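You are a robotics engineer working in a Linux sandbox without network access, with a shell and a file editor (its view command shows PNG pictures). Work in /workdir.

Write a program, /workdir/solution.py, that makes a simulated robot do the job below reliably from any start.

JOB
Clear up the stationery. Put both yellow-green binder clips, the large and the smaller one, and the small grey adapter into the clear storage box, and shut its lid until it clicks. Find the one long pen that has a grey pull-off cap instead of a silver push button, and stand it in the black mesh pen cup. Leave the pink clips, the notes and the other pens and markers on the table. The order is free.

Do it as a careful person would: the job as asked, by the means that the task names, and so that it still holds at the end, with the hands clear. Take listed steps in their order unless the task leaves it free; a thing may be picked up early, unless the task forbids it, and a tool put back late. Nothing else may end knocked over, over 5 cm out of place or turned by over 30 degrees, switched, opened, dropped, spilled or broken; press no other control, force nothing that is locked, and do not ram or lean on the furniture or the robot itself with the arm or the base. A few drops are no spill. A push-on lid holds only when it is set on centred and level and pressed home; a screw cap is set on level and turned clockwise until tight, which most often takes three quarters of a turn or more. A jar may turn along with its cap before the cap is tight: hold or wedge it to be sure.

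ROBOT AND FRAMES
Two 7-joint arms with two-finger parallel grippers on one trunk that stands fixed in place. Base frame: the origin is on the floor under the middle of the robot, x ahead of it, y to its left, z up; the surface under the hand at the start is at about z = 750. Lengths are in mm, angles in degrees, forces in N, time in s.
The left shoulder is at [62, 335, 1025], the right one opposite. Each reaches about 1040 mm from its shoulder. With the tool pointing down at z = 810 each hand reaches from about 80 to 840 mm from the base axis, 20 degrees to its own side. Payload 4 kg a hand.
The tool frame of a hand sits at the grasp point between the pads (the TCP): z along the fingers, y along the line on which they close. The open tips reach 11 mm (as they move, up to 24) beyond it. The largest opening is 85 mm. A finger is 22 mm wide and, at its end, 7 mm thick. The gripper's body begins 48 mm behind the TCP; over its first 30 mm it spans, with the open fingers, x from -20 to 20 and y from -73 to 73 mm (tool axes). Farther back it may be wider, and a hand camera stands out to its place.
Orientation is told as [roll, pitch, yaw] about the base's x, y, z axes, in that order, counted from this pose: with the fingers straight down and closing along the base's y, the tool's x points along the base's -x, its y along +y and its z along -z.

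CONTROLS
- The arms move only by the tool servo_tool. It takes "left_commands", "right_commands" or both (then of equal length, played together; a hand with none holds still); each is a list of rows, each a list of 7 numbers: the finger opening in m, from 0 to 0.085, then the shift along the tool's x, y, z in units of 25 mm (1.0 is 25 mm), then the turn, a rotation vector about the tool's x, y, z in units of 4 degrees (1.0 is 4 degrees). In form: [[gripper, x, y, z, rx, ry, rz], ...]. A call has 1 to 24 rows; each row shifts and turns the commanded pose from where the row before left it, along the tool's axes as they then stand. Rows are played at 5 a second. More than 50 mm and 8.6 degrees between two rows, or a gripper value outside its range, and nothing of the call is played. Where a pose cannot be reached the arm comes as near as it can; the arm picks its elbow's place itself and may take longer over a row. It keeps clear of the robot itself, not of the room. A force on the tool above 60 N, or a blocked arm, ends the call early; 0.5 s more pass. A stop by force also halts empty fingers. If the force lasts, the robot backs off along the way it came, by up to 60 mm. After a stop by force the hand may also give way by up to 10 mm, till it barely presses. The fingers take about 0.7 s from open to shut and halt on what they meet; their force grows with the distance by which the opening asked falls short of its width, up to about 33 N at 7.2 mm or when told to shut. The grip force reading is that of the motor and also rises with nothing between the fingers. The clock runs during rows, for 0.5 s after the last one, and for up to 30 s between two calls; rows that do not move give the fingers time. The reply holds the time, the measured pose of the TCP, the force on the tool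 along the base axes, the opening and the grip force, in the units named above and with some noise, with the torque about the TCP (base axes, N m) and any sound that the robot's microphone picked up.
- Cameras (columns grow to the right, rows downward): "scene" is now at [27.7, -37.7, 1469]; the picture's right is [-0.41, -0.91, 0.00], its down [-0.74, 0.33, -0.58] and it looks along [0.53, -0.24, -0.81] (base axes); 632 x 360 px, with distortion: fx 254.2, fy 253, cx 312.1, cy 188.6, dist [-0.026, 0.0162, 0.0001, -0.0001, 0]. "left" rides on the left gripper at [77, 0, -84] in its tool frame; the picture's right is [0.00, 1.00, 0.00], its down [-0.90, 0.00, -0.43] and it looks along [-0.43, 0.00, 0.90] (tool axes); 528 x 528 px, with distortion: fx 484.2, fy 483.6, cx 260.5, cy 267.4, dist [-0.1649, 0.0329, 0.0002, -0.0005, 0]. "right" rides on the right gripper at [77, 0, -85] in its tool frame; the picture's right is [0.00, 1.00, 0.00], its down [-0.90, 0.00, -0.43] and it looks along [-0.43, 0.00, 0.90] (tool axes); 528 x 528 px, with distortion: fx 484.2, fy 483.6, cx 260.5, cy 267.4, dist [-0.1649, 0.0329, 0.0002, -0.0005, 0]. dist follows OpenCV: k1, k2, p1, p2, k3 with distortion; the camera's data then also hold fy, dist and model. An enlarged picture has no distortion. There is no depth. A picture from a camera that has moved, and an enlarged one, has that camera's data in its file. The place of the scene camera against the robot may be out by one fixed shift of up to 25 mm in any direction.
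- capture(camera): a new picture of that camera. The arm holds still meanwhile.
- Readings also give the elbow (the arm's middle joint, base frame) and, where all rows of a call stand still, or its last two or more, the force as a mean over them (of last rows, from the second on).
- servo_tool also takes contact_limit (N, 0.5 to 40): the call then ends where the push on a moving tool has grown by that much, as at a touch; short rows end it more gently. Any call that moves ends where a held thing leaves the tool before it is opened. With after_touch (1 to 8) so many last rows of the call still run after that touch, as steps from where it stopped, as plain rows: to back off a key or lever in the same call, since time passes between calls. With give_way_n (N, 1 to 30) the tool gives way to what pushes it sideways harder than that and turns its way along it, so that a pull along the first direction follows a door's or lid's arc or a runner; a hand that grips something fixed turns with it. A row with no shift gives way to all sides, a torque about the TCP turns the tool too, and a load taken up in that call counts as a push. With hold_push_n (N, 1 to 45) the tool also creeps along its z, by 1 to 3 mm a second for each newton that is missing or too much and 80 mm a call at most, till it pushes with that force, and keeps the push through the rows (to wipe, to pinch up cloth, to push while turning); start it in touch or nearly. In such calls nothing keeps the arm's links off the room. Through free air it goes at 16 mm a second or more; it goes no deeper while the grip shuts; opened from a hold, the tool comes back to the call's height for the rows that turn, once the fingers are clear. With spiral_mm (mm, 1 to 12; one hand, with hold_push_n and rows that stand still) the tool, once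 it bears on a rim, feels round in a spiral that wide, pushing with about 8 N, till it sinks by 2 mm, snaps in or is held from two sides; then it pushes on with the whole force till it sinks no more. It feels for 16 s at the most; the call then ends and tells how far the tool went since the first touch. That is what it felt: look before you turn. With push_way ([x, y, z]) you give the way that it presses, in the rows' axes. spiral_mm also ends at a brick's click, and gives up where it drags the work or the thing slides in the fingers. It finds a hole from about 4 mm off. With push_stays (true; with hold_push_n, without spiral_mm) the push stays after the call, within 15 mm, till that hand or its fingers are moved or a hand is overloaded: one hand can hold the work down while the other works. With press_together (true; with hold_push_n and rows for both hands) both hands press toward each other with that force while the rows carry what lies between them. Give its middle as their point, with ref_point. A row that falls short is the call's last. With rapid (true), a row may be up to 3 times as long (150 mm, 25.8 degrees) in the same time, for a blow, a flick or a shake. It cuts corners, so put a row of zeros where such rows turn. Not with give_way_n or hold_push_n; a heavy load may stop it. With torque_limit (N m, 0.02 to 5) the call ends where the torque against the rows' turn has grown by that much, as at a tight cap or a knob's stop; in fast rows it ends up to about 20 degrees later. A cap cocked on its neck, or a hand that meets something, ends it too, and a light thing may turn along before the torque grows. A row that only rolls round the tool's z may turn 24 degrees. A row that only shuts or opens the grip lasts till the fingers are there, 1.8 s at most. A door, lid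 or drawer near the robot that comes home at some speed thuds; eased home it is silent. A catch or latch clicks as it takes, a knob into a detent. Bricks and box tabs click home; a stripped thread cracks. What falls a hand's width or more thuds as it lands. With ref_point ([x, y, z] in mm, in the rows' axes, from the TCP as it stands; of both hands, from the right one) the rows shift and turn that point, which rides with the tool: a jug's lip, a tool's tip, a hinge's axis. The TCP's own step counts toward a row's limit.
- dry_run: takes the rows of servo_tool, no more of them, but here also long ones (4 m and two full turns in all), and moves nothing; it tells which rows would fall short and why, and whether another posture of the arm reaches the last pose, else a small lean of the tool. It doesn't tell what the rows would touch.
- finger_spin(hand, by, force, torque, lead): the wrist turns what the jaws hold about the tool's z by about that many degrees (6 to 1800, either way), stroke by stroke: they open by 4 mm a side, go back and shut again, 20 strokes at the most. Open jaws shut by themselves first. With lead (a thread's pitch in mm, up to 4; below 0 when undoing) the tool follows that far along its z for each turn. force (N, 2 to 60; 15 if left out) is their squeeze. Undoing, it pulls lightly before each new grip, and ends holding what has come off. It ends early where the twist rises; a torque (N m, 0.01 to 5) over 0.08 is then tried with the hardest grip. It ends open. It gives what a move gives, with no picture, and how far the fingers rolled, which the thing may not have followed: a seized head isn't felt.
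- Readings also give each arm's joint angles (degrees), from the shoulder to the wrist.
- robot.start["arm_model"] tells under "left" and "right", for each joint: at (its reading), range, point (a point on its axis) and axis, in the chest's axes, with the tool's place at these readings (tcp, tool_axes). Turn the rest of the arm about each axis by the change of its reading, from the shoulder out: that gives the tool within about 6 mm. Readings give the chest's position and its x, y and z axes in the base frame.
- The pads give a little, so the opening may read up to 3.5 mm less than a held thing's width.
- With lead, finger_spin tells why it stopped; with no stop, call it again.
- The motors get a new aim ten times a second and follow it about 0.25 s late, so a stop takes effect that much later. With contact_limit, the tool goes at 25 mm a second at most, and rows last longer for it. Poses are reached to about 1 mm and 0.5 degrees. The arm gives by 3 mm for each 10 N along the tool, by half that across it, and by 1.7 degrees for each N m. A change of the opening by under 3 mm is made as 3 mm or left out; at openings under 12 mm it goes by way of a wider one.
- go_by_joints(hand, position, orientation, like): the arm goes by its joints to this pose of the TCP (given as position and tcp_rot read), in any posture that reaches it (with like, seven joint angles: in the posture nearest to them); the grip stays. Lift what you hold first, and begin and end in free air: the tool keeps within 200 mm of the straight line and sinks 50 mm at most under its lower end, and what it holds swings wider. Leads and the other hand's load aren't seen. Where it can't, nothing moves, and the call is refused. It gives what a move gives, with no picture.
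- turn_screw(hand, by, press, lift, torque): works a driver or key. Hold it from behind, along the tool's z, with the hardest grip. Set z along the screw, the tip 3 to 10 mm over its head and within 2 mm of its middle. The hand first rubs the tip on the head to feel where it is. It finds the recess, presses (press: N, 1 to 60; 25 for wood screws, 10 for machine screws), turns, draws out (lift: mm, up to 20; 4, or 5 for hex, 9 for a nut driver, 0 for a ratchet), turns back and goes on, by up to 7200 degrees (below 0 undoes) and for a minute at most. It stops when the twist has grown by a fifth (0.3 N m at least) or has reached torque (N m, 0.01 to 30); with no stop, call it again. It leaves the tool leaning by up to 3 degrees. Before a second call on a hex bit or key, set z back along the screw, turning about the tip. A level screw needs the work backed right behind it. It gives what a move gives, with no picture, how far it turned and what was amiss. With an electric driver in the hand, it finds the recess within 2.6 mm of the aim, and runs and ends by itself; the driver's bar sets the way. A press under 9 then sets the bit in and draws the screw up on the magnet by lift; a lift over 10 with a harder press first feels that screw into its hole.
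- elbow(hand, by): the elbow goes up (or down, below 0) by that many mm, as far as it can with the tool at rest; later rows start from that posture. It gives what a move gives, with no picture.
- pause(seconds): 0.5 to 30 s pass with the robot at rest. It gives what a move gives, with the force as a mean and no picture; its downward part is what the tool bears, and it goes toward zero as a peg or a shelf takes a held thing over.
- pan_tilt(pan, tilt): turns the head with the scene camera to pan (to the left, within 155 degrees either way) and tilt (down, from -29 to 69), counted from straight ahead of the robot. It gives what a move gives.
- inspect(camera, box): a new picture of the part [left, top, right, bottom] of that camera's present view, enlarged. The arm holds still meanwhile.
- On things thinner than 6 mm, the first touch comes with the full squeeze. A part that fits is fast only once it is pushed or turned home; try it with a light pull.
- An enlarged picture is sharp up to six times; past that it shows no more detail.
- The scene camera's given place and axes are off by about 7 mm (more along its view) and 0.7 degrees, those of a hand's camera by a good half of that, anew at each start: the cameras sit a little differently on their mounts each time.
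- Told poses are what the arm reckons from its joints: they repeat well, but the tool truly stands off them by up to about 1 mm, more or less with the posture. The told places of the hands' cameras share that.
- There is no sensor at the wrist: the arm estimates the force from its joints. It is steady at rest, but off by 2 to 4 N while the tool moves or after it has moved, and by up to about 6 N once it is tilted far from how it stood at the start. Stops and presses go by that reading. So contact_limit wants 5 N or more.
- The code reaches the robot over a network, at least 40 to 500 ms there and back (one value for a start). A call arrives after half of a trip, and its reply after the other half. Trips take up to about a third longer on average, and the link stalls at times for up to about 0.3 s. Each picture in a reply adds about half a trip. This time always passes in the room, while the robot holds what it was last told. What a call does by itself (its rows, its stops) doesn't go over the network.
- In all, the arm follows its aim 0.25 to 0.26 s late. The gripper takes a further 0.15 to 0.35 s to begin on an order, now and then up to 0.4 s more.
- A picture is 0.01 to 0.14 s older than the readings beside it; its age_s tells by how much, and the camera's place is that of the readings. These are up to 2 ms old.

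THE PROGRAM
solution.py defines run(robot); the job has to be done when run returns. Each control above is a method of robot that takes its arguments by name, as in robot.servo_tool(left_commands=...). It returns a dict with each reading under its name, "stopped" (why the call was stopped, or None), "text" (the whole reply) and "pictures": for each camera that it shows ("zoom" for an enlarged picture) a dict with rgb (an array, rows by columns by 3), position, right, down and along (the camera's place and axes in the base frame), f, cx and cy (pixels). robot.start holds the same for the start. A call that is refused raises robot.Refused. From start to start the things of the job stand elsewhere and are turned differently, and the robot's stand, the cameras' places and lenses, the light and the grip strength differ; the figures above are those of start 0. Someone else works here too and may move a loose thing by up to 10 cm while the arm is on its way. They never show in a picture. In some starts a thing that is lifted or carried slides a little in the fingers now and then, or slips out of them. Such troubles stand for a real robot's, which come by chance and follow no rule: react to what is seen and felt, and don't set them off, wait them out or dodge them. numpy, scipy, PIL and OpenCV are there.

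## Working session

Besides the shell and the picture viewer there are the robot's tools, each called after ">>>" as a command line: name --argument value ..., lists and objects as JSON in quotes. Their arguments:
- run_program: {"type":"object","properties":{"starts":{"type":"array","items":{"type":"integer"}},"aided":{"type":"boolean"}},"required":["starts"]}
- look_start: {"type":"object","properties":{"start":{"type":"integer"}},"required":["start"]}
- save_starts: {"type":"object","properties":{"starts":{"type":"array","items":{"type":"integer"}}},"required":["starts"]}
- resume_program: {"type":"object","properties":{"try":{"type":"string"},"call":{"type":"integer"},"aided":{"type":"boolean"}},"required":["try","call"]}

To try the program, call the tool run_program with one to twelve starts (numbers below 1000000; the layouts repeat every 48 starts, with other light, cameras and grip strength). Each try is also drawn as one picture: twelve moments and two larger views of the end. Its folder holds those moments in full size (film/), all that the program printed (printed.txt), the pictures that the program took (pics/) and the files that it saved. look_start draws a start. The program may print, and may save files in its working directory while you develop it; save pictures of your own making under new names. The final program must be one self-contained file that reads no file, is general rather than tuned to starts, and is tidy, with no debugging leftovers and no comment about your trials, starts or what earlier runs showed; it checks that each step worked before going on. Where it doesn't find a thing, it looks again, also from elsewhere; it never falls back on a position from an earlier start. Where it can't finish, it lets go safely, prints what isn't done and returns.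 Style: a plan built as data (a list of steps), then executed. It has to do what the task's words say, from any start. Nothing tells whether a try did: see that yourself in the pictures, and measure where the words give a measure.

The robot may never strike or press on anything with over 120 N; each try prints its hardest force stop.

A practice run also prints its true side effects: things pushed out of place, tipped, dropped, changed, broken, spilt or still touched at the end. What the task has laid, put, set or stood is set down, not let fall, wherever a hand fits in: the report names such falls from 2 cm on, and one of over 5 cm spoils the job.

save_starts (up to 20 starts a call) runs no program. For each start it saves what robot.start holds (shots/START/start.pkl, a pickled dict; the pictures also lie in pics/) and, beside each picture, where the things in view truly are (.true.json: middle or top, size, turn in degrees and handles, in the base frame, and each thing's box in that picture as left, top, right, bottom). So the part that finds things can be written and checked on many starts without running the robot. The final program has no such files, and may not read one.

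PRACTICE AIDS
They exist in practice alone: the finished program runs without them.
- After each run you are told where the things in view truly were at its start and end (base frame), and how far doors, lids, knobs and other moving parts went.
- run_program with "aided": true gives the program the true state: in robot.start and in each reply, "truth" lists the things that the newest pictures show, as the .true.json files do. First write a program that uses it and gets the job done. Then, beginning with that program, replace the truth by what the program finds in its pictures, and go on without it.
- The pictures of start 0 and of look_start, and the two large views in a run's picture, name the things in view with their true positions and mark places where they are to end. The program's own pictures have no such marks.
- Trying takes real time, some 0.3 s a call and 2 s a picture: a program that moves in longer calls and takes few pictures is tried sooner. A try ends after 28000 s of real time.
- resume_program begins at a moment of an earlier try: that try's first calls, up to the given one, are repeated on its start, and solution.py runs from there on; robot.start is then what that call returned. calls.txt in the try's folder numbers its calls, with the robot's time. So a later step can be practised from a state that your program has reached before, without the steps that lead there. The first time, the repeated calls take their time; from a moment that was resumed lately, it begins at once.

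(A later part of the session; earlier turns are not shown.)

```bash
cd /workdir; cat src/c_things.py; cat src/e_plan.py
```

```text
# --------------------------------------------------------------------------- the things

def outline(half_u, half_v, corner, z, count=6):
    """Points round a rectangle with round corners, at the height z."""
    angles = np.concatenate([np.linspace(a, a + 90, count) for a in (0, 90, 180, 270)])
    signs = np.repeat([(1, 1, 0), (-1, 1, 0), (-1, -1, 0), (1, -1, 0)], count, 0)
    return signs * [half_u - corner, half_v - corner, 0] + corner * unit(angles) + z * UP


@dataclass
class Placed:
    """Something that stands on the table, with the frame u (along yaw), v, height above the table."""
    xy: np.ndarray
    yaw: float = 0.0

    @property
    def frame(self):
        return Pose(at_height(self.xy, TABLE), about(2, self.yaw))


@dataclass
class Box(Placed):
    """The storage box; u points to the hinge. The lid's frame is: out from the hinge, v, out of its top."""
    lid: float = 182.0
    rise: float = 0.0

    HALF_U, HALF_V, HEIGHT, FLOOR = 71.5, 111.0, 95.0, 2.5
    HINGE_HEIGHT, LID_TOP = 93.0, 16.5
    SHUT, AJAR, FALLS, UPRIGHT, OPEN = 0.0, 25.0, 55.0, 92.0, 182.0
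    AT_REST = (SHUT, OPEN)

    @property
    def frame(self):
        return super().frame.moved(self.rise * UP)

    @property
    def lid_frame(self):
        axes = about(2, self.yaw + 180.0) @ about(1, -self.lid)
        return Pose(self.frame.place([self.HALF_U, 0, self.HINGE_HEIGHT]), axes)

    def solids(self):
        body = np.vstack([outline(73, 112.5, 28, 94.5), outline(73, 112.5, 28, 89), outline(70, 109.5, 25, 0.5)])
        lid = np.vstack([outline(74.5, 114.5, 30, -3), outline(74.5, 114.5, 30, 6), outline(68.5, 108.5, 25, 16)])
        return [self.frame.place(body), self.lid_frame.place(lid + [72, 0, 0])]

    def from_walls(self, points):
        u, v, z = np.moveaxis(self.frame.local(points), -1, 0)
        across = rounded_rectangle(u, v, self.HALF_U - 2.5, self.HALF_V - 2.5, 25)
        return extruded(np.abs(across) - 2.5, z - self.HEIGHT)

    def from_lid(self, points, closing=False):
        """Distance from the lid or, with `closing`, from all that it sweeps on its way to shut."""
        r, v, h = np.moveaxis(self.lid_frame.local(points), -1, 0)
        if closing:
            ahead = np.clip(wrap(np.degrees(np.arctan2(-h, r)) - self.lid / 2) + self.lid / 2, 0, self.lid)
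            c, s, _ = np.moveaxis(unit(ahead), -1, 0)
            r, h = r * c - h * s, h * c + r * s
        skirt = extruded(rounded_rectangle(r - 73, v, 74, 113, 29), np.abs(h - 1.5) - 5)
        return np.minimum(skirt, extruded(rounded_rectangle(r - 72, v, 69, 109, 25), np.abs(h - 10) - 6.5))

    def distance(self, points):
        return np.minimum(self.from_walls(points), self.from_lid(points))

    def apart_from(self, other):
        """How far the rim lies from that of the other box, where it lies farthest."""
        return length(self.solids()[0] - other.solids()[0]).max()

    def holds(self, xy):
        u, v, _ = self.frame.local(at_height(xy, TABLE))
        return rounded_rectangle(u, v, self.HALF_U, self.HALF_V, 27) < 0


@dataclass
class Cup(Placed):
    RADIUS, HEIGHT, FLOOR = 45.0, 97.0, 3.0

    def solids(self):
        rings = [outline(r, r, r, z, 10) for r, z in ((self.RADIUS, self.HEIGHT - 2), (self.RADIUS - 2, 2))]
        return [self.frame.place(np.vstack(rings))]

    def distance(self, points):
        across = np.abs(length(points[..., :2] - self.xy) - self.RADIUS + 2) - 2
        return extruded(across, points[..., 2] - TABLE - self.HEIGHT)

    def in_front_of(self, xy, eye):
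        """Whether the eye sees this place of the table through the cup or through a pen that stands in it."""
        sight = xy + (eye[:2] - xy) * np.linspace(0, 150, 16)[:, None] / (eye[2] - TABLE)
        return length(sight - self.xy).min() < self.RADIUS + 30


@dataclass(frozen=True, eq=False)
class Shape:
    """A loose thing as it lies: balls (u, v, height, radius) that cover it, and the ways to take it.

    A grip is: its place along u, the fingers' line of closing counted from u, the width, and a cost.
    The fingers' tips stay `gap` over the table, and both pads have to reach below the height `waist`.
    """
    height: float
    balls: np.ndarray
    grips: tuple
    corners: np.ndarray = None
    gap: float = 1.3
    waist: float = 7.0


def clip_shape(depth, width, height, handles):
    corners = [(u * depth / 2, v * width / 2, z)
               for u, top in ((-1, height), (1, 4)) for v in (-1, 1) for z in (0, top)]
    balls = [(u, v, z + 2 * np.sign(1 - z), 2) for u, v, z in corners]
    balls += [(handles * t - 6, 0, 5, 5) for t in (0.6, 1.0)]
    return Shape(height - 2, np.array(balls), ((-2, 90, width, 0),), np.array(corners))


LARGE_CLIP, SMALL_CLIP = clip_shape(21, 32, 11, 47), clip_shape(17, 25, 8.5, 38)
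ADAPTER = Shape(12, np.array([(u, v, 6, 6) for u in (-6, 6, 14) for v in (-3, 3)]),
                grips=((0, 90, 18, 0), (4, 0, 31, 25)))
ADAPTER_ON_EDGE = Shape(18, np.array([(u, 0, z, 6) for u in (-6, 6, 14) for z in (6, 12)]),
                        grips=((0, 90, 12, 0), (4, 0, 31, 25)))
PEN = Shape(11, np.array([(u, 0, 6, 6) for u in np.linspace(-64, 64, 9)]),
            grips=((50, 90, 12, 0), (-46, 90, 10, 25)), gap=0.2, waist=3.4)


@dataclass
class Thing(Placed):
    """A clip (u points to its handles), the adapter (to its plug) or the pen (to its cap)."""
    shape: Shape = None
    score: float = 0.0


# --------------------------------------------------------------------------- planning the moves

@dataclass
class Way:
    """An arm's key poses from free air to a goal, the opening to go with, and the cost of going so."""
    arm: Arm
    poses: list
    opening: float
    cost: float
    index: int = 0
    width: float = 0.0
    onward: list = None


@dataclass
class Load:
    """What a hand holds: the thing as it lay, its frame in the tool's axes, and the width of the grip."""
    thing: Thing
    frame: Pose
    width: float

    @classmethod
    def gripped(cls, thing, way):
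        tool = way.poses[-1]
        return cls(thing, Pose(tool.local(thing.frame.point), tool.axes.T @ thing.frame.axes), way.width)

    @property
    def balls(self):
        return np.column_stack([self.frame.place(self.thing.shape.balls[:, :3]), self.thing.shape.balls[:, 3]])


def lowest(poses, balls):
    return (poses.place(balls[:, :3])[..., 2] - balls[:, 3]).min(-1)


def tips_offset(axes, within):
    """For each of these axes, the way from the TCP to the middle of the shut fingers' lowest corners."""
    corners = Pose.at_origin(axes).place(pad_corners(0.0))
    low = corners[..., 2] < corners[..., 2].min(-1, keepdims=True) + within
    return (corners * low[..., None]).sum(1) / low.sum(1)[:, None]


def cheapest(ways):
    return min(filter(None, ways), key=lambda way: way.cost, default=None)


@dataclass
class Planner:
    """Picks, among many ways of making a move, the one that is easiest to reach and keeps clear of the room."""
    box: Box = None
    cup: Cup = None
    stowed: np.ndarray = field(default_factory=lambda: np.zeros((0, 3)))

    def distance(self, points):
        known = [thing.distance(points) for thing in (self.box, self.cup) if thing]
        return np.min([np.full(points.shape[:-1], 500.0), *known], 0)

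    def ceiling(self):
        """The height above which the hands meet nothing."""
        return max([TABLE + 110] + ([self.box.solids()[1][:, 2].max()] if self.box else [])) + 25

    def gap(self, poses, opening, load=None):
        """How far the hand and its load keep from box and cup, or zero if the hand is too low over the table."""
        hand = hand_balls(opening)
        balls = np.vstack([hand, load.balls]) if load else hand
        centres = poses.place(balls[:, :3])
        headroom = np.clip(0.3 * (tip_reach(opening) - hand[:, 2]) - 7, -2, 25)
        high_enough = (centres[:, :len(hand), 2] - hand[:, 3] - headroom).min(-1) > TABLE
        return (self.distance(centres) - balls[:, 3]).min(-1) * high_enough

    def choose(self, arm, keys, cost, opening, load=None, roomy=14.0):
        """The best of a batch of ways, each of which leads through the poses `keys` to the last one."""
        slack = np.min([arm.posture(key.point, key.axes)[1] for key in keys], 0)
        cost = cost + 40 * shortfall(slack, 25) + arm.reluctance(keys[0])
        left = np.flatnonzero((slack > 0) & np.isfinite(cost))
        gap = np.full(len(cost), -1.0)
        for part in np.array_split(left, 1 + len(left) // 1000):
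            gap[part] = self.gap(keys[-1][part], opening, load)
        left = left[gap[left] > 2]
        left = left[np.argsort(cost[left] + 60 * shortfall(gap[left], roomy))[:250]]
        if not len(left):
            return None
        stops = [keys[0].raised_to(self.ceiling() + 30), *keys]
        for a, b in zip(stops, stops[1:]):
            run = a.point[left] - b.point[left]
            for t in np.linspace(0, 1, 2 + int(length(run).max() / 15))[1:]:
                gap[left] = np.minimum(gap[left], self.gap(b[left].moved(t * run), opening, load))
        cost = np.where(gap[left] > 2, cost[left] + 60 * shortfall(gap[left], roomy), np.inf)
        best = left[cost.argmin()]
        return Way(arm, [key[best] for key in keys], opening, cost.min(), best) if np.isfinite(cost.min()) else None

    def look(self, arm, target, distance, slant=0.0, avoid=()):
        """A pose from which the hand camera has a clear view of the target, other than from the places `avoid`."""
        facing, tilt, heading = grid(np.arange(-150, 151, 15), (0, 12, 25, 38, 50, 62), (-90, -45, 0, 45, 90, 180))
        azimuth = arm.azimuth(target)
        axes = aim(azimuth + facing, tilt, azimuth + heading)
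        sight = axes @ about(0, 14.0 * bool(arm.load and arm.load.thing.shape is PEN)) @ CAMERA_SIGHT
        poses = Pose(target - distance * sight - axes @ CAMERA_PLACE, axes)
        poses = poses.moved(np.maximum(self.ceiling() - lowest(poses, arm.balls()), 0)[:, None] / sight[:, 2:] * sight)
        eyes = poses.place(CAMERA_PLACE)
        slack = arm.posture(poses.point, poses.axes)[1]
        cost = (np.abs(np.degrees(np.arccos(-sight[:, 2])) - slant) + 0.15 * np.abs(facing) + 0.2 * tilt
                + 0.1 * (length(eyes - target) - distance) + 40 * shortfall(slack, 25) + arm.reluctance(poses))
        if target[2] < TABLE + 30:
            rays = target + np.linspace(0.1, 0.7, 25)[:, None, None] * (eyes - target)
            cost += 50 * np.minimum(shortfall(self.distance(rays).min(0), 30), 1)
        for eye in avoid:
            cost += 80 * shortfall(length(eyes - eye), 0.7 * distance)
        cost[(slack < 0) | (sight[:, 2] > -0.4)] = np.inf
        return Way(arm, [poses[cost.argmin()]], arm.opening, cost.min()) if np.isfinite(cost.min()) else None

    def grasp(self, arm, thing, table=None, pitch_wanted=0.0):
        """A way to put the pads on both sides of the thing, their tips just clear of the table."""
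        flip, pitch, roll = grid((0, 180), np.arange(-45, 66, 7.5), (-12, -6, 0, 6, 12))
        ways = []
        for (place, closing, width, extra), play in product(thing.shape.grips, (8.0, 4.5)):
            axes = aim(thing.yaw + closing - 90 + flip) @ about(1, pitch) @ about(0, roll)
            x, side, back = grid(np.linspace(-11, 11, 12), (-1, 1), np.arange(0.5, 16))
            faces = Pose.at_origin(axes).place(np.stack([x, side * width / 2, tip_reach(width) - back], -1))
            tips = np.min([(axes @ pad_corners(w).T)[:, 2].min(-1) for w in (width, width + 2 * play)], 0)
            z = TABLE + thing.shape.gap - tips
            touching = faces[..., 2] + z[:, None] < TABLE + thing.shape.height
            area = 2.0 * np.minimum(touching[:, side < 0].sum(1), touching[:, side > 0].sum(1))
            middle = (faces * touching[..., None]).sum(1) / np.maximum(touching.sum(1), 1)[:, None]
            poses = Pose((thing.frame.place([place, 0, 0]) - middle) * [1, 1, 0] + z[:, None] * UP, axes)
            higher_pad = np.maximum(faces[:, side < 0, 2].min(1), faces[:, side > 0, 2].min(1)) + z - TABLE
            cost = np.where((area < 20) | (higher_pad > thing.shape.waist), np.inf, 60 * shortfall(area, 70))
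            cost += extra + 3 * (8 - play) + 0.6 * np.abs(pitch - pitch_wanted) + 1.5 * np.abs(roll)
            cost += 0.05 * arm.turn_to(axes)
            if pitch_wanted:
                cost += np.where(axes[:, :, 0] @ unit(thing.yaw) * place > 0, np.inf, 0)
            if table:
                plan, free = table
                cost += 40 * shortfall(plan.read(free, poses.place(pad_corners(width + 2 * play + 6))), 3).mean(-1)
            way = self.choose(arm, [poses.backed(110), poses.backed(55), poses], cost, width + 2 * play)
            ways += [replace(way, width=width)] if way else []
        return cheapest(ways)

    def setting(self, load, spots, axes, floor):
        """Poses that bring the load over these spots and just above the floor, and how far it then falls."""
        origin = Pose.at_origin(axes)
        tips = origin.place(pad_corners(load.width))[..., 2].min(-1)
        z = floor + 2.5 - np.minimum(lowest(origin, load.balls), tips)
        middle = origin.place(load.frame.place([0, 0, load.thing.shape.height / 2]))
        fall = z + middle[:, 2] - floor - load.thing.shape.height / 2
        return Pose((spots - middle) * [1, 1, 0] + z[:, None] * UP, axes), fall

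    def into_box(self, arm, load):
        """A way to set the load on the box's floor, beside what lies there; at full stretch, from a little above it."""
        from_above = ((-38, -19, 0, 19, 38), (-56, -28, 0, 28, 56), (0, 9, 18, 26), (-40, 0, 40), (0,))
        stretched = ((-50, -40, -28, 28, 40, 50), range(-75, 76, 25), (20, 25, 30, 36), (-24, 0, 24), (0, 11, 24))
        ways = []
        for us, vs, tilts, headings, lifts in (from_above, stretched):
            u, v, facing, tilt, heading, lift = grid(us, vs, np.arange(0, 360, 15), tilts, headings, lifts)
            axes = aim(self.box.yaw + facing, tilt, arm.azimuth(self.box.frame.point) + heading)
            poses, fall = self.setting(load, self.box.frame.place(np.stack([u, v, 0 * u], -1)), axes, TABLE + Box.FLOOR)
            poses, fall = poses.moved(lift[:, None] * UP), fall + lift
            cost = 0.5 * tilt + 2 * fall + np.select([fall > 42, fall > 18], [np.inf, 100]) + 0.03 * arm.turn_to(axes)
            cost[(tilt == 0) & (heading != 0)] = np.inf
            low = poses.place(np.vstack([load.balls[:, :3], pad_corners(load.width + 10)]))
            for point in self.box.frame.place(self.stowed):
                cost += 12 * shortfall(length(low - point).min(1), 24)
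            ways.append(self.choose(arm, [poses.backed(150), poses.backed(25), poses], cost, load.width + 10, load))
            if ways[-1] and ways[-1].cost < 50:
                break
        return cheapest(ways)

    def onto_table(self, arm, load, spots, costs):
        """A way to lay the load down on one of these spots, as level as it lay before."""
        index, spin = grid(range(len(spots)), np.arange(0, 360, 20))
        index = index.astype(int)
        poses, _ = self.setting(load, spots[index], about(2, spin) @ load.frame.axes.T, TABLE)
        cost = costs[index] + 0.05 * arm.turn_to(poses.axes)
        return self.choose(arm, [poses.backed(110), poses.backed(25), poses], cost, load.width + 10, load, 40.0)

    def into_cup(self, arm, load):
        """A way to lower the pen upright into the middle of the cup."""
        ends = load.frame.place([(-70, 0, 6), (70, 0, 6)])
        foot, head = ends[np.argsort(-length(ends))]
        down = (foot - head) / length(foot - head)
        upright = turn([0, -np.degrees(np.arctan2(down[0], down[2])), 0])
        spin, tilt, heading = grid(np.arange(0, 360, 10), (0, 5, 10), np.arange(0, 360, 45))
        axes = aim(spin, tilt, heading) @ upright
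        poses = Pose(self.cup.frame.place([0, 0, Cup.FLOOR + 2]) - axes @ foot, axes)
        cost = 2 * tilt + 0.1 * np.abs(wrap(bearing(axes[..., 2]) - arm.azimuth(poses.point)))
        cost += 40 * shortfall(self.gap(poses.backed(40), 40.0), 10)
        keys = [poses.moved((Cup.HEIGHT + 25) * UP), poses.moved(20 * UP), poses]
        return self.choose(arm, keys, cost, load.width, load)

    def drag(self, arm, thing):
        """A way to lay the shut fingers' tips on the thing and, onward, to draw it into the open."""
        tilt, heading, facing = grid(np.arange(0, 76, 7.5), np.arange(0, 360, 15), (-60, 0, 60))
        axes = aim(heading + facing, tilt, heading)
        poses = Pose(thing.frame.place([0, 0, thing.shape.height]) - tips_offset(axes, 3.0), axes)
        cost = 0.5 * tilt + 0.1 * np.abs(facing)
        way = self.choose(arm, [poses.backed(130).moved(8 * UP), poses.moved(8 * UP), poses], cost, 0.0)
        if way is None:
            return None
        shifts = 60 * unit(np.arange(0, 360, 15))
        ends = Pose(way.poses[-1].point + shifts, np.tile(way.poses[-1].axes, (len(shifts), 1, 1)))
        free = np.min([self.gap(ends.moved(-t * shifts), 0.0) for t in (0, 0.3, 0.6)], 0)
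        goals = thing.frame.point + shifts
        above = self.distance(goals[:, None] + np.array([20, 50, 80])[:, None] * UP).min(1)
        merit = np.minimum(above, 90) - 0.2 * length(goals[:, :2] - OPEN_MIDDLE)
        merit[(free < 2) | (arm.posture(ends.point, ends.axes)[1] < 0)] = -np.inf
        return replace(way, onward=[ends[merit.argmax()]]) if np.isfinite(merit.max()) else None

    def box_slide(self, arm, goal):
        """A way to get the fingers round an end wall of the open box and, onward, to slide the box to the goal."""
        side, u, flip, pitch = grid((-1, 1), (-25, -10, 5, 20), (0, 180), np.arange(-67.5, 68, 7.5))
        axes = aim(self.box.yaw + flip) @ about(1, pitch)
        tips = self.box.frame.place(np.stack([u, side * (Box.HALF_V - 3), 0 * u + Box.HEIGHT - 14], -1))
        poses = Pose(tips - tip_reach(5.0) * axes[..., 2], axes)
        ends = Pose(goal.frame.place(self.box.frame.local(poses.point)), about(2, goal.yaw - self.box.yaw) @ axes)
        slack = arm.posture(ends.point, ends.axes)[1]
        cost = 0.4 * np.abs(pitch) + 0.2 * np.abs(u) + 0.05 * arm.turn_to(axes)
        cost += np.where(slack > 0, 40 * shortfall(slack, 25), np.inf)
        way = self.choose(arm, [poses.backed(110), poses.backed(45), poses], cost, 36.0)
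        return replace(way, onward=[ends[way.index]]) if way else None

    def behind_lid(self, arm, box, spots, axes):
        """Poses in which the shut fingers just touch the lid from outside, their tips over these spots, with costs."""
        balls, outward = hand_balls(0.0), box.lid_frame.axes[:, 2]
        finger = balls[:, 2] > tip_reach(0.0) - 50
        poses = Pose(box.lid_frame.place(spots) - (tip_reach(0.0) - 4) * axes[..., 2], axes)
        left = np.flatnonzero(arm.posture(poses.point, axes)[1] > -25)
        centres, standoff = poses[left].place(balls[:, :3]), np.zeros(len(left))
        for _ in range(6):
            overlap = balls[finger, 3] - box.from_lid(centres[:, finger] + standoff[:, None, None] * outward)
            standoff += 1.3 * np.maximum(overlap.max(-1), 0)
        centres += standoff[:, None, None] * outward
        poses.point[left] += standoff[:, None] * outward
        fixed = np.minimum(box.from_walls(centres), centres[..., 2] - TABLE - 15)
        fixed = np.minimum(fixed, self.cup.distance(centres)) if self.cup else fixed
        swept = box.from_lid(centres[:, ~finger], closing=True) - balls[~finger, 3]
        slack = arm.posture(poses.point[left], axes[left])[1]
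        gap = np.min([(fixed - balls[:, 3]).min(-1), swept.min(-1) + 5, slack + 3], 0)
        cost = np.full(len(axes), np.inf)
        cost[left] = np.where(gap > 4, 100 * shortfall(gap, 22) + standoff, np.inf)
        return poses, cost

    def lid_swing(self, arm, until):
        """A way for the shut fingers to get behind the lid and, onward, to swing it to the angle `until`."""
        spots = [*product((50, 75, 98, 120), (-92, 92)), *product((45, 62, 80), (-100, 100)),
                 *product((125,), (-45, 0, 45))]
        choices = (range(len(spots)), (-90, -45, 0, 45, 90), (38, 50, 62, 72, 82), np.arange(0, 360, 10))
        spot, spin, tilt, heading = grid(*choices)
        spots = np.array([(r, v, Box.LID_TOP + 2) for r, v in spots])[spot.astype(int)]
        axes = aim(heading + spin, tilt, heading)
        angles = np.linspace(until, self.box.lid, 2 + int((self.box.lid - until) / 13))
        total = 0.25 * (125 - spots[:, 0]) + 20 * (np.abs(spots[:, 1]) > 95) + 0.05 * np.abs(spin) + 0.1 * tilt
        stages, turning = [], 1.5
        for angle in angles:
            table = total.reshape([len(choice) for choice in choices])
            near = ndimage.minimum_filter(table, (1, 1, 3, 3), mode=["nearest"] * 3 + ["wrap"])
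            total = np.minimum(total, near.ravel() + turning)
            left, poses = np.isfinite(total), Pose.at_origin(axes)
            reached, cost = self.behind_lid(arm, replace(self.box, lid=angle), spots[left], axes[left])
            poses.point[left] = reached.point
            total[left] += cost / len(angles)
            stages.insert(0, (poses, total))
        start = stages[0][0].moved(9 * self.box.lid_frame.axes[:, 2])
        way = self.choose(arm, [start.backed(110), start], total, 0.0, roomy=7.0)
        if way is None:
            return None
        arc, now = [], way.index
        for poses, total in stages:
            change = np.hypot(tilt - tilt[now], wrap(heading - heading[now]))
            allowed = (spot == spot[now]) & (spin == spin[now]) & (change < (16 if arc else 1))
            now = np.where(allowed, total + turning * (change > 0), np.inf).argmin()
            arc.append(poses[now])
        log('lid swing',spots[now],'spin',spin[now],np.round([unaim(p.axes)[1:] for p in arc[::3]]).tolist(),'cost',way.cost) #DBG
        return replace(way, onward=arc)

    def lid_press(self, arm):
        """A way to bring the shut fingers' tips down on the lid, near its catch."""
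        r, v, tilt, heading = grid((118, 130), (-60, -30, 0, 30, 60), np.arange(0, 61, 7.5), np.arange(-60, 61, 20))
        heading += arm.azimuth(self.box.frame.point)
        axes = aim(heading, tilt, heading)
        spots = replace(self.box, lid=Box.SHUT).lid_frame.place(np.stack([r, v, 0 * r + Box.LID_TOP], -1))
        poses = Pose(spots - tips_offset(axes, 0.5), axes)
        cost = tilt + 0.3 * np.abs(v) + 0.5 * (130 - r) + 0.05 * arm.turn_to(axes)
        cost += np.where(arm.posture(poses.point - 20 * UP, axes)[1] > 0, 0, np.inf)
        return self.choose(arm, [poses.moved(75 * UP), poses.moved(18 * UP)], cost, 0.0)
```

```bash
cd /workdir; ls runs/019_start118 runs/019_start118/pics runs/019_start118/film; cat runs/019_start118/calls.txt | awk '{print}' | sed -n '1,400p' | cut -c1-140 | tail -n +120 | head -90
```

```text
runs/019_start118:
calls.txt
film
film.png
log.txt
pics
printed.txt
solution.py

runs/019_start118/film:
00_0s.png
01_29s.png
02_45s.png
03_68s.png
04_94s.png
05_120s.png
06_146s.png
07_182s.png
08_228s.png
09_290s.png
10_341s.png
11_420s.png

runs/019_start118/pics:
000_left.json
000_left.png
000_right.json
000_right.png
000_scene.json
000_scene.png
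009_scene.json
009_scene.png
010_zoom.json
010_zoom.png
011_zoom.json
011_zoom.png
012_zoom.json
012_zoom.png
013_zoom.json
013_zoom.png
014_zoom.json
014_zoom.png
018_left.json
018_left.png
023_left.json
023_left.png
026_left.json
026_left.png
037_right.json
037_right.png
047_right.json
047_right.png
059_right.json
059_right.png
063_right.json
063_right.png
070_right.json
070_right.png
080_right.json
080_right.png
092_right.json
092_right.png
096_right.json
096_right.png
102_right.json
102_right.png
111_right.json
111_right.png
123_right.json
123_right.png
127_right.json
127_right.png
141_right.json
141_right.png
157_left.json
157_left.png
176_right.json
176_right.png
186_right.json
186_right.png
196_right.json
196_right.png
205_right.json
205_right.png
211_left.json
211_left.png
217_left.json
217_left.png
225_left.json
225_left.png
236_zoom.json
236_zoom.png
237_zoom.json
237_zoom.png
238_zoom.json
238_zoom.png
239_zoom.json
239_zoom.png
240_zoom.json
240_zoom.png
120 251.9 s servo_tool
121 258.1 s servo_tool
122 259.2 s servo_tool
123 261.4 s servo_tool
124 261.9 s dry_run
125 266.4 s servo_tool
126 266.7 s capture
127 268.3 s dry_run
128 272.9 s servo_tool
129 276.8 s go_by_joints
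130 277.1 s dry_run
131 282.1 s servo_tool
132 286.0 s servo_tool
133 290.3 s servo_tool
134 292.9 s servo_tool
135 294.9 s servo_tool
136 297.8 s servo_tool
137 299.8 s servo_tool
138 301.5 s servo_tool
139 302.7 s servo_tool
140 303.1 s dry_run
141 305.6 s servo_tool
142 305.9 s capture
143 307.5 s dry_run
144 311.3 s servo_tool
145 316.4 s servo_tool
146 317.5 s servo_tool
147 318.7 s servo_tool
148 320.7 s servo_tool
149 321.1 s dry_run
150 323.1 s servo_tool
151 323.4 s capture
152 325.1 s dry_run
153 328.2 s servo_tool
154 333.2 s servo_tool
155 334.3 s servo_tool
156 335.5 s servo_tool
157 337.6 s servo_tool
158 337.9 s dry_run
159 340.8 s servo_tool
160 341.1 s capture
161 342.8 s dry_run
162 346.1 s servo_tool
163 351.2 s servo_tool
164 352.3 s servo_tool
165 353.5 s servo_tool
166 355.4 s servo_tool
167 355.8 s dry_run
168 358.6 s servo_tool
169 359.0 s capture
170 361.5 s dry_run
171 365.1 s servo_tool
172 365.5 s dry_run
173 370.9 s servo_tool
174 371.2 s capture
175 372.2 s dry_run
176 375.4 s servo_tool
177 378.2 s servo_tool
178 381.2 s servo_tool
179 381.6 s capture
180 383.4 s servo_tool
181 385.3 s servo_tool
182 387.4 s servo_tool
183 389.1 s servo_tool
184 390.4 s servo_tool
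185 390.9 s dry_run
186 394.8 s servo_tool
187 395.1 s capture
188 395.9 s dry_run
189 401.3 s servo_tool
190 406.2 s servo_tool
191 407.8 s servo_tool
192 409.9 s servo_tool
193 411.2 s servo_tool
194 412.7 s servo_tool
195 413.0 s dry_run
196 417.1 s servo_tool
197 417.4 s inspect
198 417.9 s inspect
199 418.4 s inspect
200 418.9 s inspect
201 419.4 s inspect
```

```bash
cd /workdir; sed -n 100,145p runs/019_start118/calls.txt; ls runs/019_start118/pics/*.png | tr '\n' ' '; cat dev/sheet.py; cat src/a_base.py src/b_arm.py
```

```text
100 194.4 s servo_tool
101 194.8 s capture
102 199.6 s dry_run
103 203.4 s servo_tool
104 206.9 s servo_tool
105 209.9 s servo_tool
106 212.1 s servo_tool
107 215.7 s servo_tool
108 217.9 s servo_tool
109 220.1 s servo_tool
110 222.1 s servo_tool
111 222.5 s dry_run
112 226.3 s servo_tool
113 226.7 s capture
114 228.3 s dry_run
115 232.0 s servo_tool
116 232.3 s dry_run
117 237.6 s servo_tool
118 241.0 s servo_tool
119 246.2 s servo_tool
120 251.9 s servo_tool
121 258.1 s servo_tool
122 259.2 s servo_tool
123 261.4 s servo_tool
124 261.9 s dry_run
125 266.4 s servo_tool
126 266.7 s capture
127 268.3 s dry_run
128 272.9 s servo_tool
129 276.8 s go_by_joints
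130 277.1 s dry_run
131 282.1 s servo_tool
132 286.0 s servo_tool
133 290.3 s servo_tool
134 292.9 s servo_tool
135 294.9 s servo_tool
136 297.8 s servo_tool
137 299.8 s servo_tool
138 301.5 s servo_tool
139 302.7 s servo_tool
140 303.1 s dry_run
141 305.6 s servo_tool
142 305.9 s capture
143 307.5 s dry_run
144 311.3 s servo_tool
145 316.4 s servo_tool
runs/019_start118/pics/000_left.png runs/019_start118/pics/000_right.png runs/019_start118/pics/000_scene.png runs/019_start118/pics/009_scene.png runs/019_start118/pics/010_zoom.png runs/019_start118/pics/011_zoom.png runs/019_start118/pics/012_zoom.png runs/019_start118/pics/013_zoom.png runs/019_start118/pics/014_zoom.png runs/019_start118/pics/018_left.png runs/019_start118/pics/023_left.png runs/019_start118/pics/026_left.png runs/019_start118/pics/037_right.png runs/019_start118/pics/047_right.png runs/019_start118/pics/059_right.png runs/019_start118/pics/063_right.png runs/019_start118/pics/070_right.png runs/019_start118/pics/080_right.png runs/019_start118/pics/092_right.png runs/019_start118/pics/096_right.png runs/019_start118/pics/102_right.png runs/019_start118/pics/111_right.png runs/019_start118/pics/123_right.png runs/019_start118/pics/127_right.png runs/019_start118/pics/141_right.png runs/019_start118/pics/157_left.png runs/019_start118/pics/176_right.png runs/019_start118/pics/186_right.png runs/019_start118/pics/196_right.png runs/019_start118/pics/205_right.png runs/019_start118/pics/211_left.png runs/019_start118/pics/217_left.png runs/019_start118/pics/225_left.png runs/019_start118/pics/236_zoom.png runs/019_start118/pics/237_zoom.png runs/019_start118/pics/238_zoom.png runs/019_start118/pics/239_zoom.png runs/019_start118/pics/240_zoom.png import sys,glob,cv2,numpy as np
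# usage: sheet.py out cols scale crop(x0,y0,x1,y1|-) files...
out,cols,sc,crop=sys.argv[1],int(sys.argv[2]),float(sys.argv[3]),sys.argv[4]
ims=[]
for f in sys.argv[5:]:
    im=cv2.imread(f)
    if crop!='-':
        a=[int(v) for v in crop.split(',')]; im=im[a[1]:a[3],a[0]:a[2]]
    im=cv2.resize(im,None,fx=sc,fy=sc,interpolation=cv2.INTER_AREA if sc<1 else cv2.INTER_CUBIC)
    p=f.split('/'); lab=(p[1] if len(p)>2 else '')+' '+p[-1][:-4]
    cv2.putText(im,lab,(3,13),0,0.42,(0,255,255),1); ims.append(im)
h=max(i.shape[0] for i in ims); w=max(i.shape[1] for i in ims)
rows=(len(ims)+cols-1)//cols
S=np.zeros((rows*h,cols*w,3),np.uint8)
for k,i in enumerate(ims): S[k//cols*h:k//cols*h+i.shape[0],k%cols*w:k%cols*w+i.shape[1]]=i
cv2.imwrite(out,S)
"""Clear up the stationery: two clips and the adapter into the box, lid shut, capped pen into the cup.

Lengths are in mm, angles in degrees, forces in N, all in the robot's base frame.
"""
from dataclasses import dataclass, field, replace
from itertools import product

import cv2
import numpy as np
from scipy import ndimage
from scipy.spatial.transform import Rotation

TABLE = 750.0
UP = np.array([0.0, 0.0, 1.0])


class Trouble(Exception):
    """A step did not work out; the message says what was seen or felt."""


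class Missing(Trouble):
    """A search of the whole table did not bring the thing to light."""


# --------------------------------------------------------------------------- geometry

def unit(angle):
    """The level direction at this angle from the base's x."""
    a = np.radians(angle)
    return np.stack([np.cos(a), np.sin(a), np.zeros_like(a)], -1)


def bearing(vector):
    vector = np.asarray(vector, float)
    return np.degrees(np.arctan2(vector[..., 1], vector[..., 0]))


def wrap(angle):
    return (angle + 180.0) % 360.0 - 180.0


def length(vector):
    return np.linalg.norm(vector, axis=-1)


def at_height(xy, z):
    return np.array([xy[0], xy[1], z], float)


def turn(rotvec):
    """Rotation matrices from rotation vectors in degrees."""
    return Rotation.from_rotvec(np.asarray(rotvec, float), degrees=True).as_matrix()


def about(axis, angle):
    """Rotation matrices about the x (0), y (1) or z (2) axis."""
    return turn(np.multiply.outer(angle, np.eye(3)[axis]))


def angle_between(a, b):
    return np.degrees(Rotation.from_matrix(a.T @ b).magnitude())


def aim(facing, tilt=0.0, heading=0.0):
    """Tool axes: fingers down, camera on the side `facing`, then the fingers tilted toward `heading`."""
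    swing = turn(np.asarray(tilt, float)[..., None] * unit(np.asarray(heading) - 90.0))
    return swing @ about(2, facing) @ np.diag([1.0, -1.0, -1.0])


def unaim(axes):
    """The facing, tilt and heading of these tool axes."""
    tilt, heading = np.degrees(np.arccos(np.clip(-axes[2, 2], -1, 1))), bearing(axes[:, 2])
    return bearing(turn(-tilt * unit(heading - 90.0)) @ axes[:, 0]), tilt, heading


def rounded_rectangle(u, v, half_u, half_v, corner):
    """Signed distance from the outline of a rectangle with round corners."""
    a, b = np.abs(u) - half_u + corner, np.abs(v) - half_v + corner
    return np.hypot(np.maximum(a, 0), np.maximum(b, 0)) + np.minimum(np.maximum(a, b), 0) - corner


def extruded(across, along):
    """Signed distance from a prism, given those from its outline and from its end faces."""
    return np.hypot(np.maximum(across, 0), np.maximum(along, 0)) + np.minimum(np.maximum(across, along), 0)


def shortfall(value, wanted):
    """A cost that grows from zero, where the value is as wanted, to one, where it is zero."""
    return np.clip(1 - value / wanted, 0, None) ** 2


def grid(*choices):
    """Every combination of the choices, as one array for each of them."""
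    return [part.ravel().astype(float) for part in np.meshgrid(*choices, indexing="ij")]


@dataclass
class Pose:
    """A point with its axes, or a whole batch of them."""
    point: np.ndarray
    axes: np.ndarray

    @classmethod
    def at_origin(cls, axes):
        return cls(np.zeros(axes.shape[:-1]), axes)

    def __getitem__(self, index):
        return Pose(self.point[index], self.axes[index])

    def moved(self, shift):
        return Pose(self.point + shift, self.axes)

    def backed(self, distance):
        return self.moved(-distance * self.axes[..., 2])

    def raised_to(self, z):
        return self.moved(np.maximum(z - self.point[..., 2:], 0) * UP)

    def place(self, local):
        local = np.asarray(local, float)
        if local.ndim == 1:
            return self.axes @ local + self.point
        return local @ np.swapaxes(self.axes, -1, -2) + self.point[..., None, :]

    def local(self, points):
        return (np.asarray(points, float) - self.point) @ self.axes


def between(a, b, step, step_angle):
    """Poses on the straight way from a to b, b included."""
    rotvec = Rotation.from_matrix(a.axes.T @ b.axes).as_rotvec(degrees=True)
    count = max(1, int(np.ceil(max(length(b.point - a.point) / step, length(rotvec) / step_angle))))
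    return [Pose(a.point + (b.point - a.point) * t, a.axes @ turn(rotvec * t))
            for t in np.arange(1, count + 1) / count]


def sampled(way, step, step_angle):
    return [pose for a, b in zip(way, way[1:]) for pose in between(a, b, step, step_angle)]


def log(*a): #DBG
    with np.printoptions(precision=2,suppress=True,linewidth=200): #DBG
        print(*[round(float(x),2) if isinstance(x,(float,np.floating)) else x for x in a],file=open('log.txt','a')) #DBG

# --------------------------------------------------------------------------- the arms

FULL_OPENING = 85.0
ROWS_PER_CALL = 24
CAMERA_PLACE, CAMERA_SIGHT = np.array([77.0, 0.0, -84.0]), np.array([-0.292, 0.0, 0.956])


def tip_reach(opening):
    """How far the finger tips stand beyond the TCP; they advance as they close."""
    return np.sqrt(57.5 ** 2 - (opening / 2 - 5.5) ** 2) - 33.0


def hand_balls(opening):
    """Balls (x, y, z, radius in tool axes) that cover the hand and the wrist."""
    tip, half = tip_reach(opening), opening / 2
    knee = np.array([np.interp(opening, [0, 32, 85], [56, 61, 66]), np.interp(opening, [0, 32, 85], [-65, -72, -90])])
    outer, inner = np.array([half + 25.5, tip - 46]), np.array([half + 7.5, tip - 39])
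    finger = [(x, half + 3.5, tip - z, 3.5) for x in (-7.5, 0, 7.5) for z in (3.5, 9, 15, 22, 29)]
    finger += [(x, half + 9.5, tip - z, 4) for x in (-3.5, 3.5) for z in (11, 18, 25, 32)]
    finger += [(x, *(outer + (knee - outer) * t), 7.5) for x in (-7, 7) for t in np.linspace(0, 1, 6)]
    finger += [(x, *(inner + ([13, -82] - inner) * t), 8.5) for x in (-11, 11) for t in np.linspace(0, 1, 5)]
    finger += [(0, *(knee + ([31, -88] - knee) * t), 9) for t in (0.35, 0.7)] + [(0, 22, -85, 20)]
    body = [(0, 0, -68, 20)] + [(*(27.5 * unit(a)[:2]), -114, 10.5) for a in range(0, 360, 30)]
    body += [(0, 0, z, 39) for z in (-142, -170, -200, -230)] + [(0, 0, -270, 48), (0, 0, -310, 62)]
    body += [(-49, y, z, 10) for y in (-9, 9) for z in (-92, -112)]
    body += [(82, 0, -101, 19), (52, 0, -118, 9)] + [(62, y, -157, 19) for y in (-34, -17, 0, 17, 34)]
    return np.array(finger + [(x, -y, z, r) for x, y, z, r in finger] + body, float)


def pad_corners(opening):
    return np.array([(x, side * (opening / 2 + y), tip_reach(opening))
                     for x in (-11, 11) for y in (0, 7) for side in (-1, 1)])


class Arm:
    """One arm: its commanded pose, what it can reach, and its moves."""

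    def __init__(self, robot, side):
        self.robot, self.side = robot, side
        start = robot.start
        model = start["arm_model"][side]
        joints = np.array(model["point"]) @ np.array(start["chest axes"]) + start["chest position"]
        self.outward = np.sign(joints[0, 1])
        self.shoulder = joints[1]
        self.upper, self.fore = length(joints[3] - joints[1]), length(joints[5] - joints[3])
        self.wrist = length(np.array(model["tcp"]) - model["point"][5])
        first = np.sign(model["axis"][0][2])
        self.signs = np.array([first, 1, -first, 1, -first, 1, -first])
        self.reply = start
        self.pose = self.measured()
        self.opening = FULL_OPENING
        self.load, self.parked = None, False
        self.way_out, self.heard, self.missed = [], [], []
        self.camera_shift, self.camera_trust = np.zeros(3), 0.4

    def read(self, name):
        return self.reply[f"{self.side}_{name}"]

    def measured(self):
        axes = Rotation.from_euler("xyz", self.read("tcp_rot"), degrees=True).as_matrix() @ aim(180.0)
        return Pose(np.array(self.read("position"), float), axes)

    def posture(self, points, axes):
        """Joint angles with the elbow up, and how many mm or degrees they keep from the arm's limits."""
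        wrist = points - self.wrist * axes[..., 2]
        ray = wrist - self.shoulder
        span, a, b = length(ray), self.upper, self.fore
        bend = np.arccos(np.clip((span ** 2 - a ** 2 - b ** 2) / (2 * a * b), -1, 1))
        lean = np.degrees(np.arccos(ray[..., 2] / span) - np.arctan2(b * np.sin(bend), a + b * np.cos(bend)))
        forearm = about(2, bearing(ray)) @ about(1, lean + np.degrees(bend))
        rest = np.swapaxes(forearm, -1, -2) @ axes @ about(2, 180.0)
        flip = np.where(rest[..., 0, 2] < 0, -1.0, 1.0)
        fifth = np.degrees(np.arctan2(flip * rest[..., 1, 2], flip * rest[..., 0, 2]))
        sixth = flip * np.degrees(np.arccos(np.clip(rest[..., 2, 2], -1, 1)))
        last = np.degrees(np.arctan2(flip * rest[..., 2, 1], -flip * rest[..., 2, 0]))
        joints = np.stack([bearing(ray), lean, 0 * lean, np.degrees(bend), fifth, sixth, last], -1) * self.signs
        past_trunk = np.min([length((self.shoulder + t * ray)[..., :2]) for t in (0.4, 0.55, 0.7, 0.85, 1.0)], 0)
        slack = np.min([a + b - 6 - span, span - 275, 113 - np.abs(sixth), 168 - np.abs(last),
                        past_trunk - 170, wrist[..., 2] - TABLE - 120], axis=0)
        return joints, slack

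    def reluctance(self, poses):
        """A cost for poses like those that the arm has failed to get to."""
        wrists = poses.backed(self.wrist).point
        return sum(80 * shortfall(length(wrists - pose.backed(self.wrist).point), 220) for pose in self.missed)

    def balls(self):
        hand = hand_balls(self.load.width if self.load else self.opening)
        return np.vstack([hand, self.load.balls]) if self.load else hand

    def turn_to(self, axes):
        return np.degrees(np.arccos(np.clip(((axes * self.pose.axes).sum((-1, -2)) - 1) / 2, -1, 1)))

    def azimuth(self, point):
        return bearing(point - self.shoulder)

    def eased(self, pose):
        """The pose, with the tool tilted about the TCP just enough to bring the wrist within reach."""
        for _ in range(45):
            ray = pose.backed(self.wrist).point - self.shoulder
            beyond = length(ray) - np.clip(length(ray), 300, self.upper + self.fore - 20)
            axis = np.cross(pose.axes[:, 2], ray)
            if beyond == 0 or length(axis) < 1:
                break
            pose = Pose(pose.point, turn(2 * np.sign(beyond) * axis / length(axis)) @ pose.axes)
        return pose

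    def sweep(self, a, b):
        """Poses from a to b in a straight line, turning the way round that the last joint allows."""
        ends = []
        for pose in (a, b):
            facing, tilt, heading = unaim(pose.axes)
            ends.append(np.array([wrap(facing - self.azimuth(pose.point)), *(tilt * unit(heading)[:2])]))
        count = int(np.ceil(max(length(b.point - a.point) / 200, np.abs(ends[1] - ends[0]).max() / 50)))
        way = []
        for t in np.arange(1, count) / max(count, 1):
            point, now = a.point + (b.point - a.point) * t, ends[0] + (ends[1] - ends[0]) * t
            way.append(self.eased(Pose(point, aim(now[0] + self.azimuth(point), length(now[1:]), bearing(now[1:])))))
        return way + [b]

    def rows(self, poses, start):
        rows = []
        for a, b in zip([start] + poses, poses):
            rotvec = Rotation.from_matrix(a.axes.T @ b.axes).as_rotvec(degrees=True)
            rows.append([float(v) for v in (self.opening / 1000, *a.local(b.point) / 25, *rotvec / 4)])
        return rows

    def can_follow(self, way):
        """Whether the robot itself finds that the arm can follow this way from its present posture."""
        try:
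            reply = self.robot.dry_run(**{f"{self.side}_commands": self.rows(way[:ROWS_PER_CALL], self.pose)})
        except self.robot.Refused:
            return False
        if any("fall short" in key for key in reply): log('DRY',self.side,self.read('joint angles'),self.posture(self.pose.point,self.pose.axes)[0],'->',self.posture(way[-1].point,way[-1].axes),reply['text'][:700].replace('\n',' | ')) #DBG
        return not any("fall short" in key for key in reply)

    def note(self, reply):
        self.reply = reply
        if reply.get("heard"):
            self.heard.append(str(reply["heard"]))
            log('HEARD',reply['heard'],reply['clock']) #DBG

    def follow(self, way, step=45.0, step_angle=8.0, give=5.0, **guards):
        """Servo along the way. Returns why the move ended early, or None."""
        poses = sampled([self.pose] + way, step, step_angle)
        for first in range(0, len(poses), ROWS_PER_CALL):
            part = poses[first:first + ROWS_PER_CALL]
            self.note(self.robot.servo_tool(**{f"{self.side}_commands": self.rows(part, self.pose)}, **guards))
            self.pose, there = part[-1], self.measured()
            off = max(length(there.point - self.pose.point), 2 * angle_between(there.axes, self.pose.axes))
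            short = off > give + 0.8 * length(self.read("force"))
            if self.reply["stopped"] or short:
                log('STOP',self.side,str(self.reply['stopped'])[:90],there.point-self.pose.point,self.read('force'),self.read('width')) #DBG
                self.pose = there
                return self.reply["stopped"] or "the arm fell short"
        return None

    def straighten(self):
        """Brings the arm back into the posture that the plans assume, where it has drifted far from that."""
        drift = np.abs(self.posture(self.pose.point, self.pose.axes)[0] - self.read("joint angles"))
        if drift.max() > 50:
            log('straighten',self.side,self.read('joint angles')) #DBG
            self.swing(self.pose)
            log('  now',self.read('joint angles')) #DBG

    def swing(self, pose):
        """Goes by the joints into the elbow-up posture at this pose. Returns whether it got there."""
        angles = Rotation.from_matrix(pose.axes @ aim(180.0).T).as_euler("xyz", degrees=True)
        try:
            self.note(self.robot.go_by_joints(hand=self.side, position=pose.point.tolist(), orientation=angles.tolist(),
                                              like=self.posture(pose.point, pose.axes)[0].tolist()))
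        except self.robot.Refused:
            import sys; log('REFUSED',str(sys.exc_info()[1])[:300]) #DBG
            return False
        self.pose = self.measured()
        return not self.reply["stopped"]

    def grip(self, opening):
        """Drives the fingers to this opening and returns the width that they stop at."""
        self.opening = float(opening)
        self.note(self.robot.servo_tool(**{f"{self.side}_commands": self.rows([self.pose] * 3, self.pose)}))
        return self.read("width")
```

View /workdir/runs/019_start118/film.png

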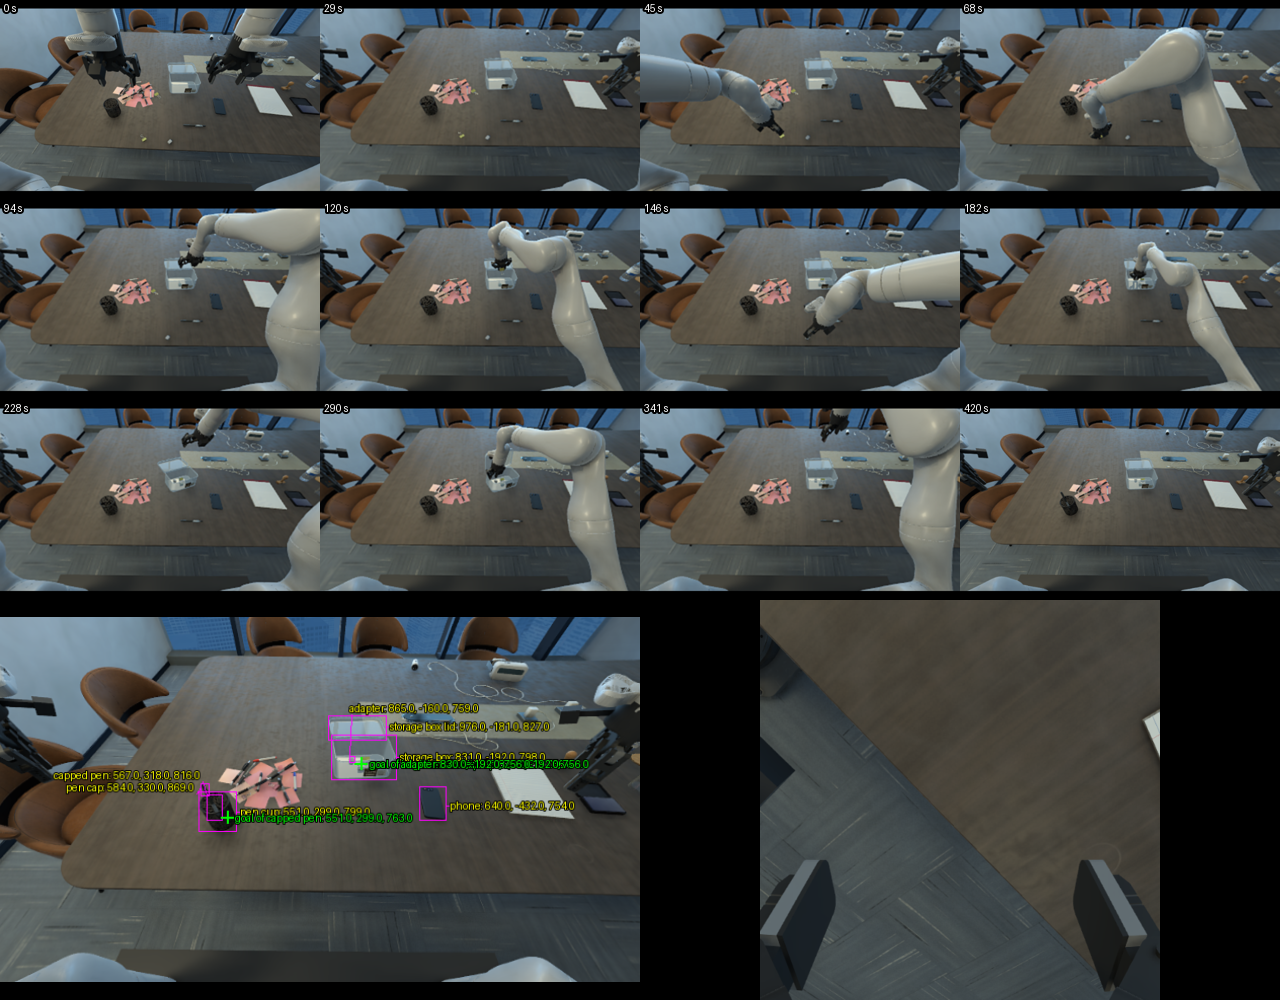

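```bash
cd /workdir; R=runs/019_start118; python3 dev/sheet.py viz/s.png 3 0.8 - $R/pics/141_right.png $R/pics/157_left.png $R/pics/176_right.png $R/pics/186_right.png $R/film/08_228s.png $R/film/09_290s.png; grep -n -i "heard\|STOP" $R/log.txt | head; cat $R/printed.txt
```

```text
press the lid shut: no click at 2 N, with the lid -9 mm above its seat
press the lid shut: no click at 3 N, with the lid -9 mm above its seat
press the lid shut: no click at 2 N, with the lid -8 mm above its seat
Not done: press the lid shut
```

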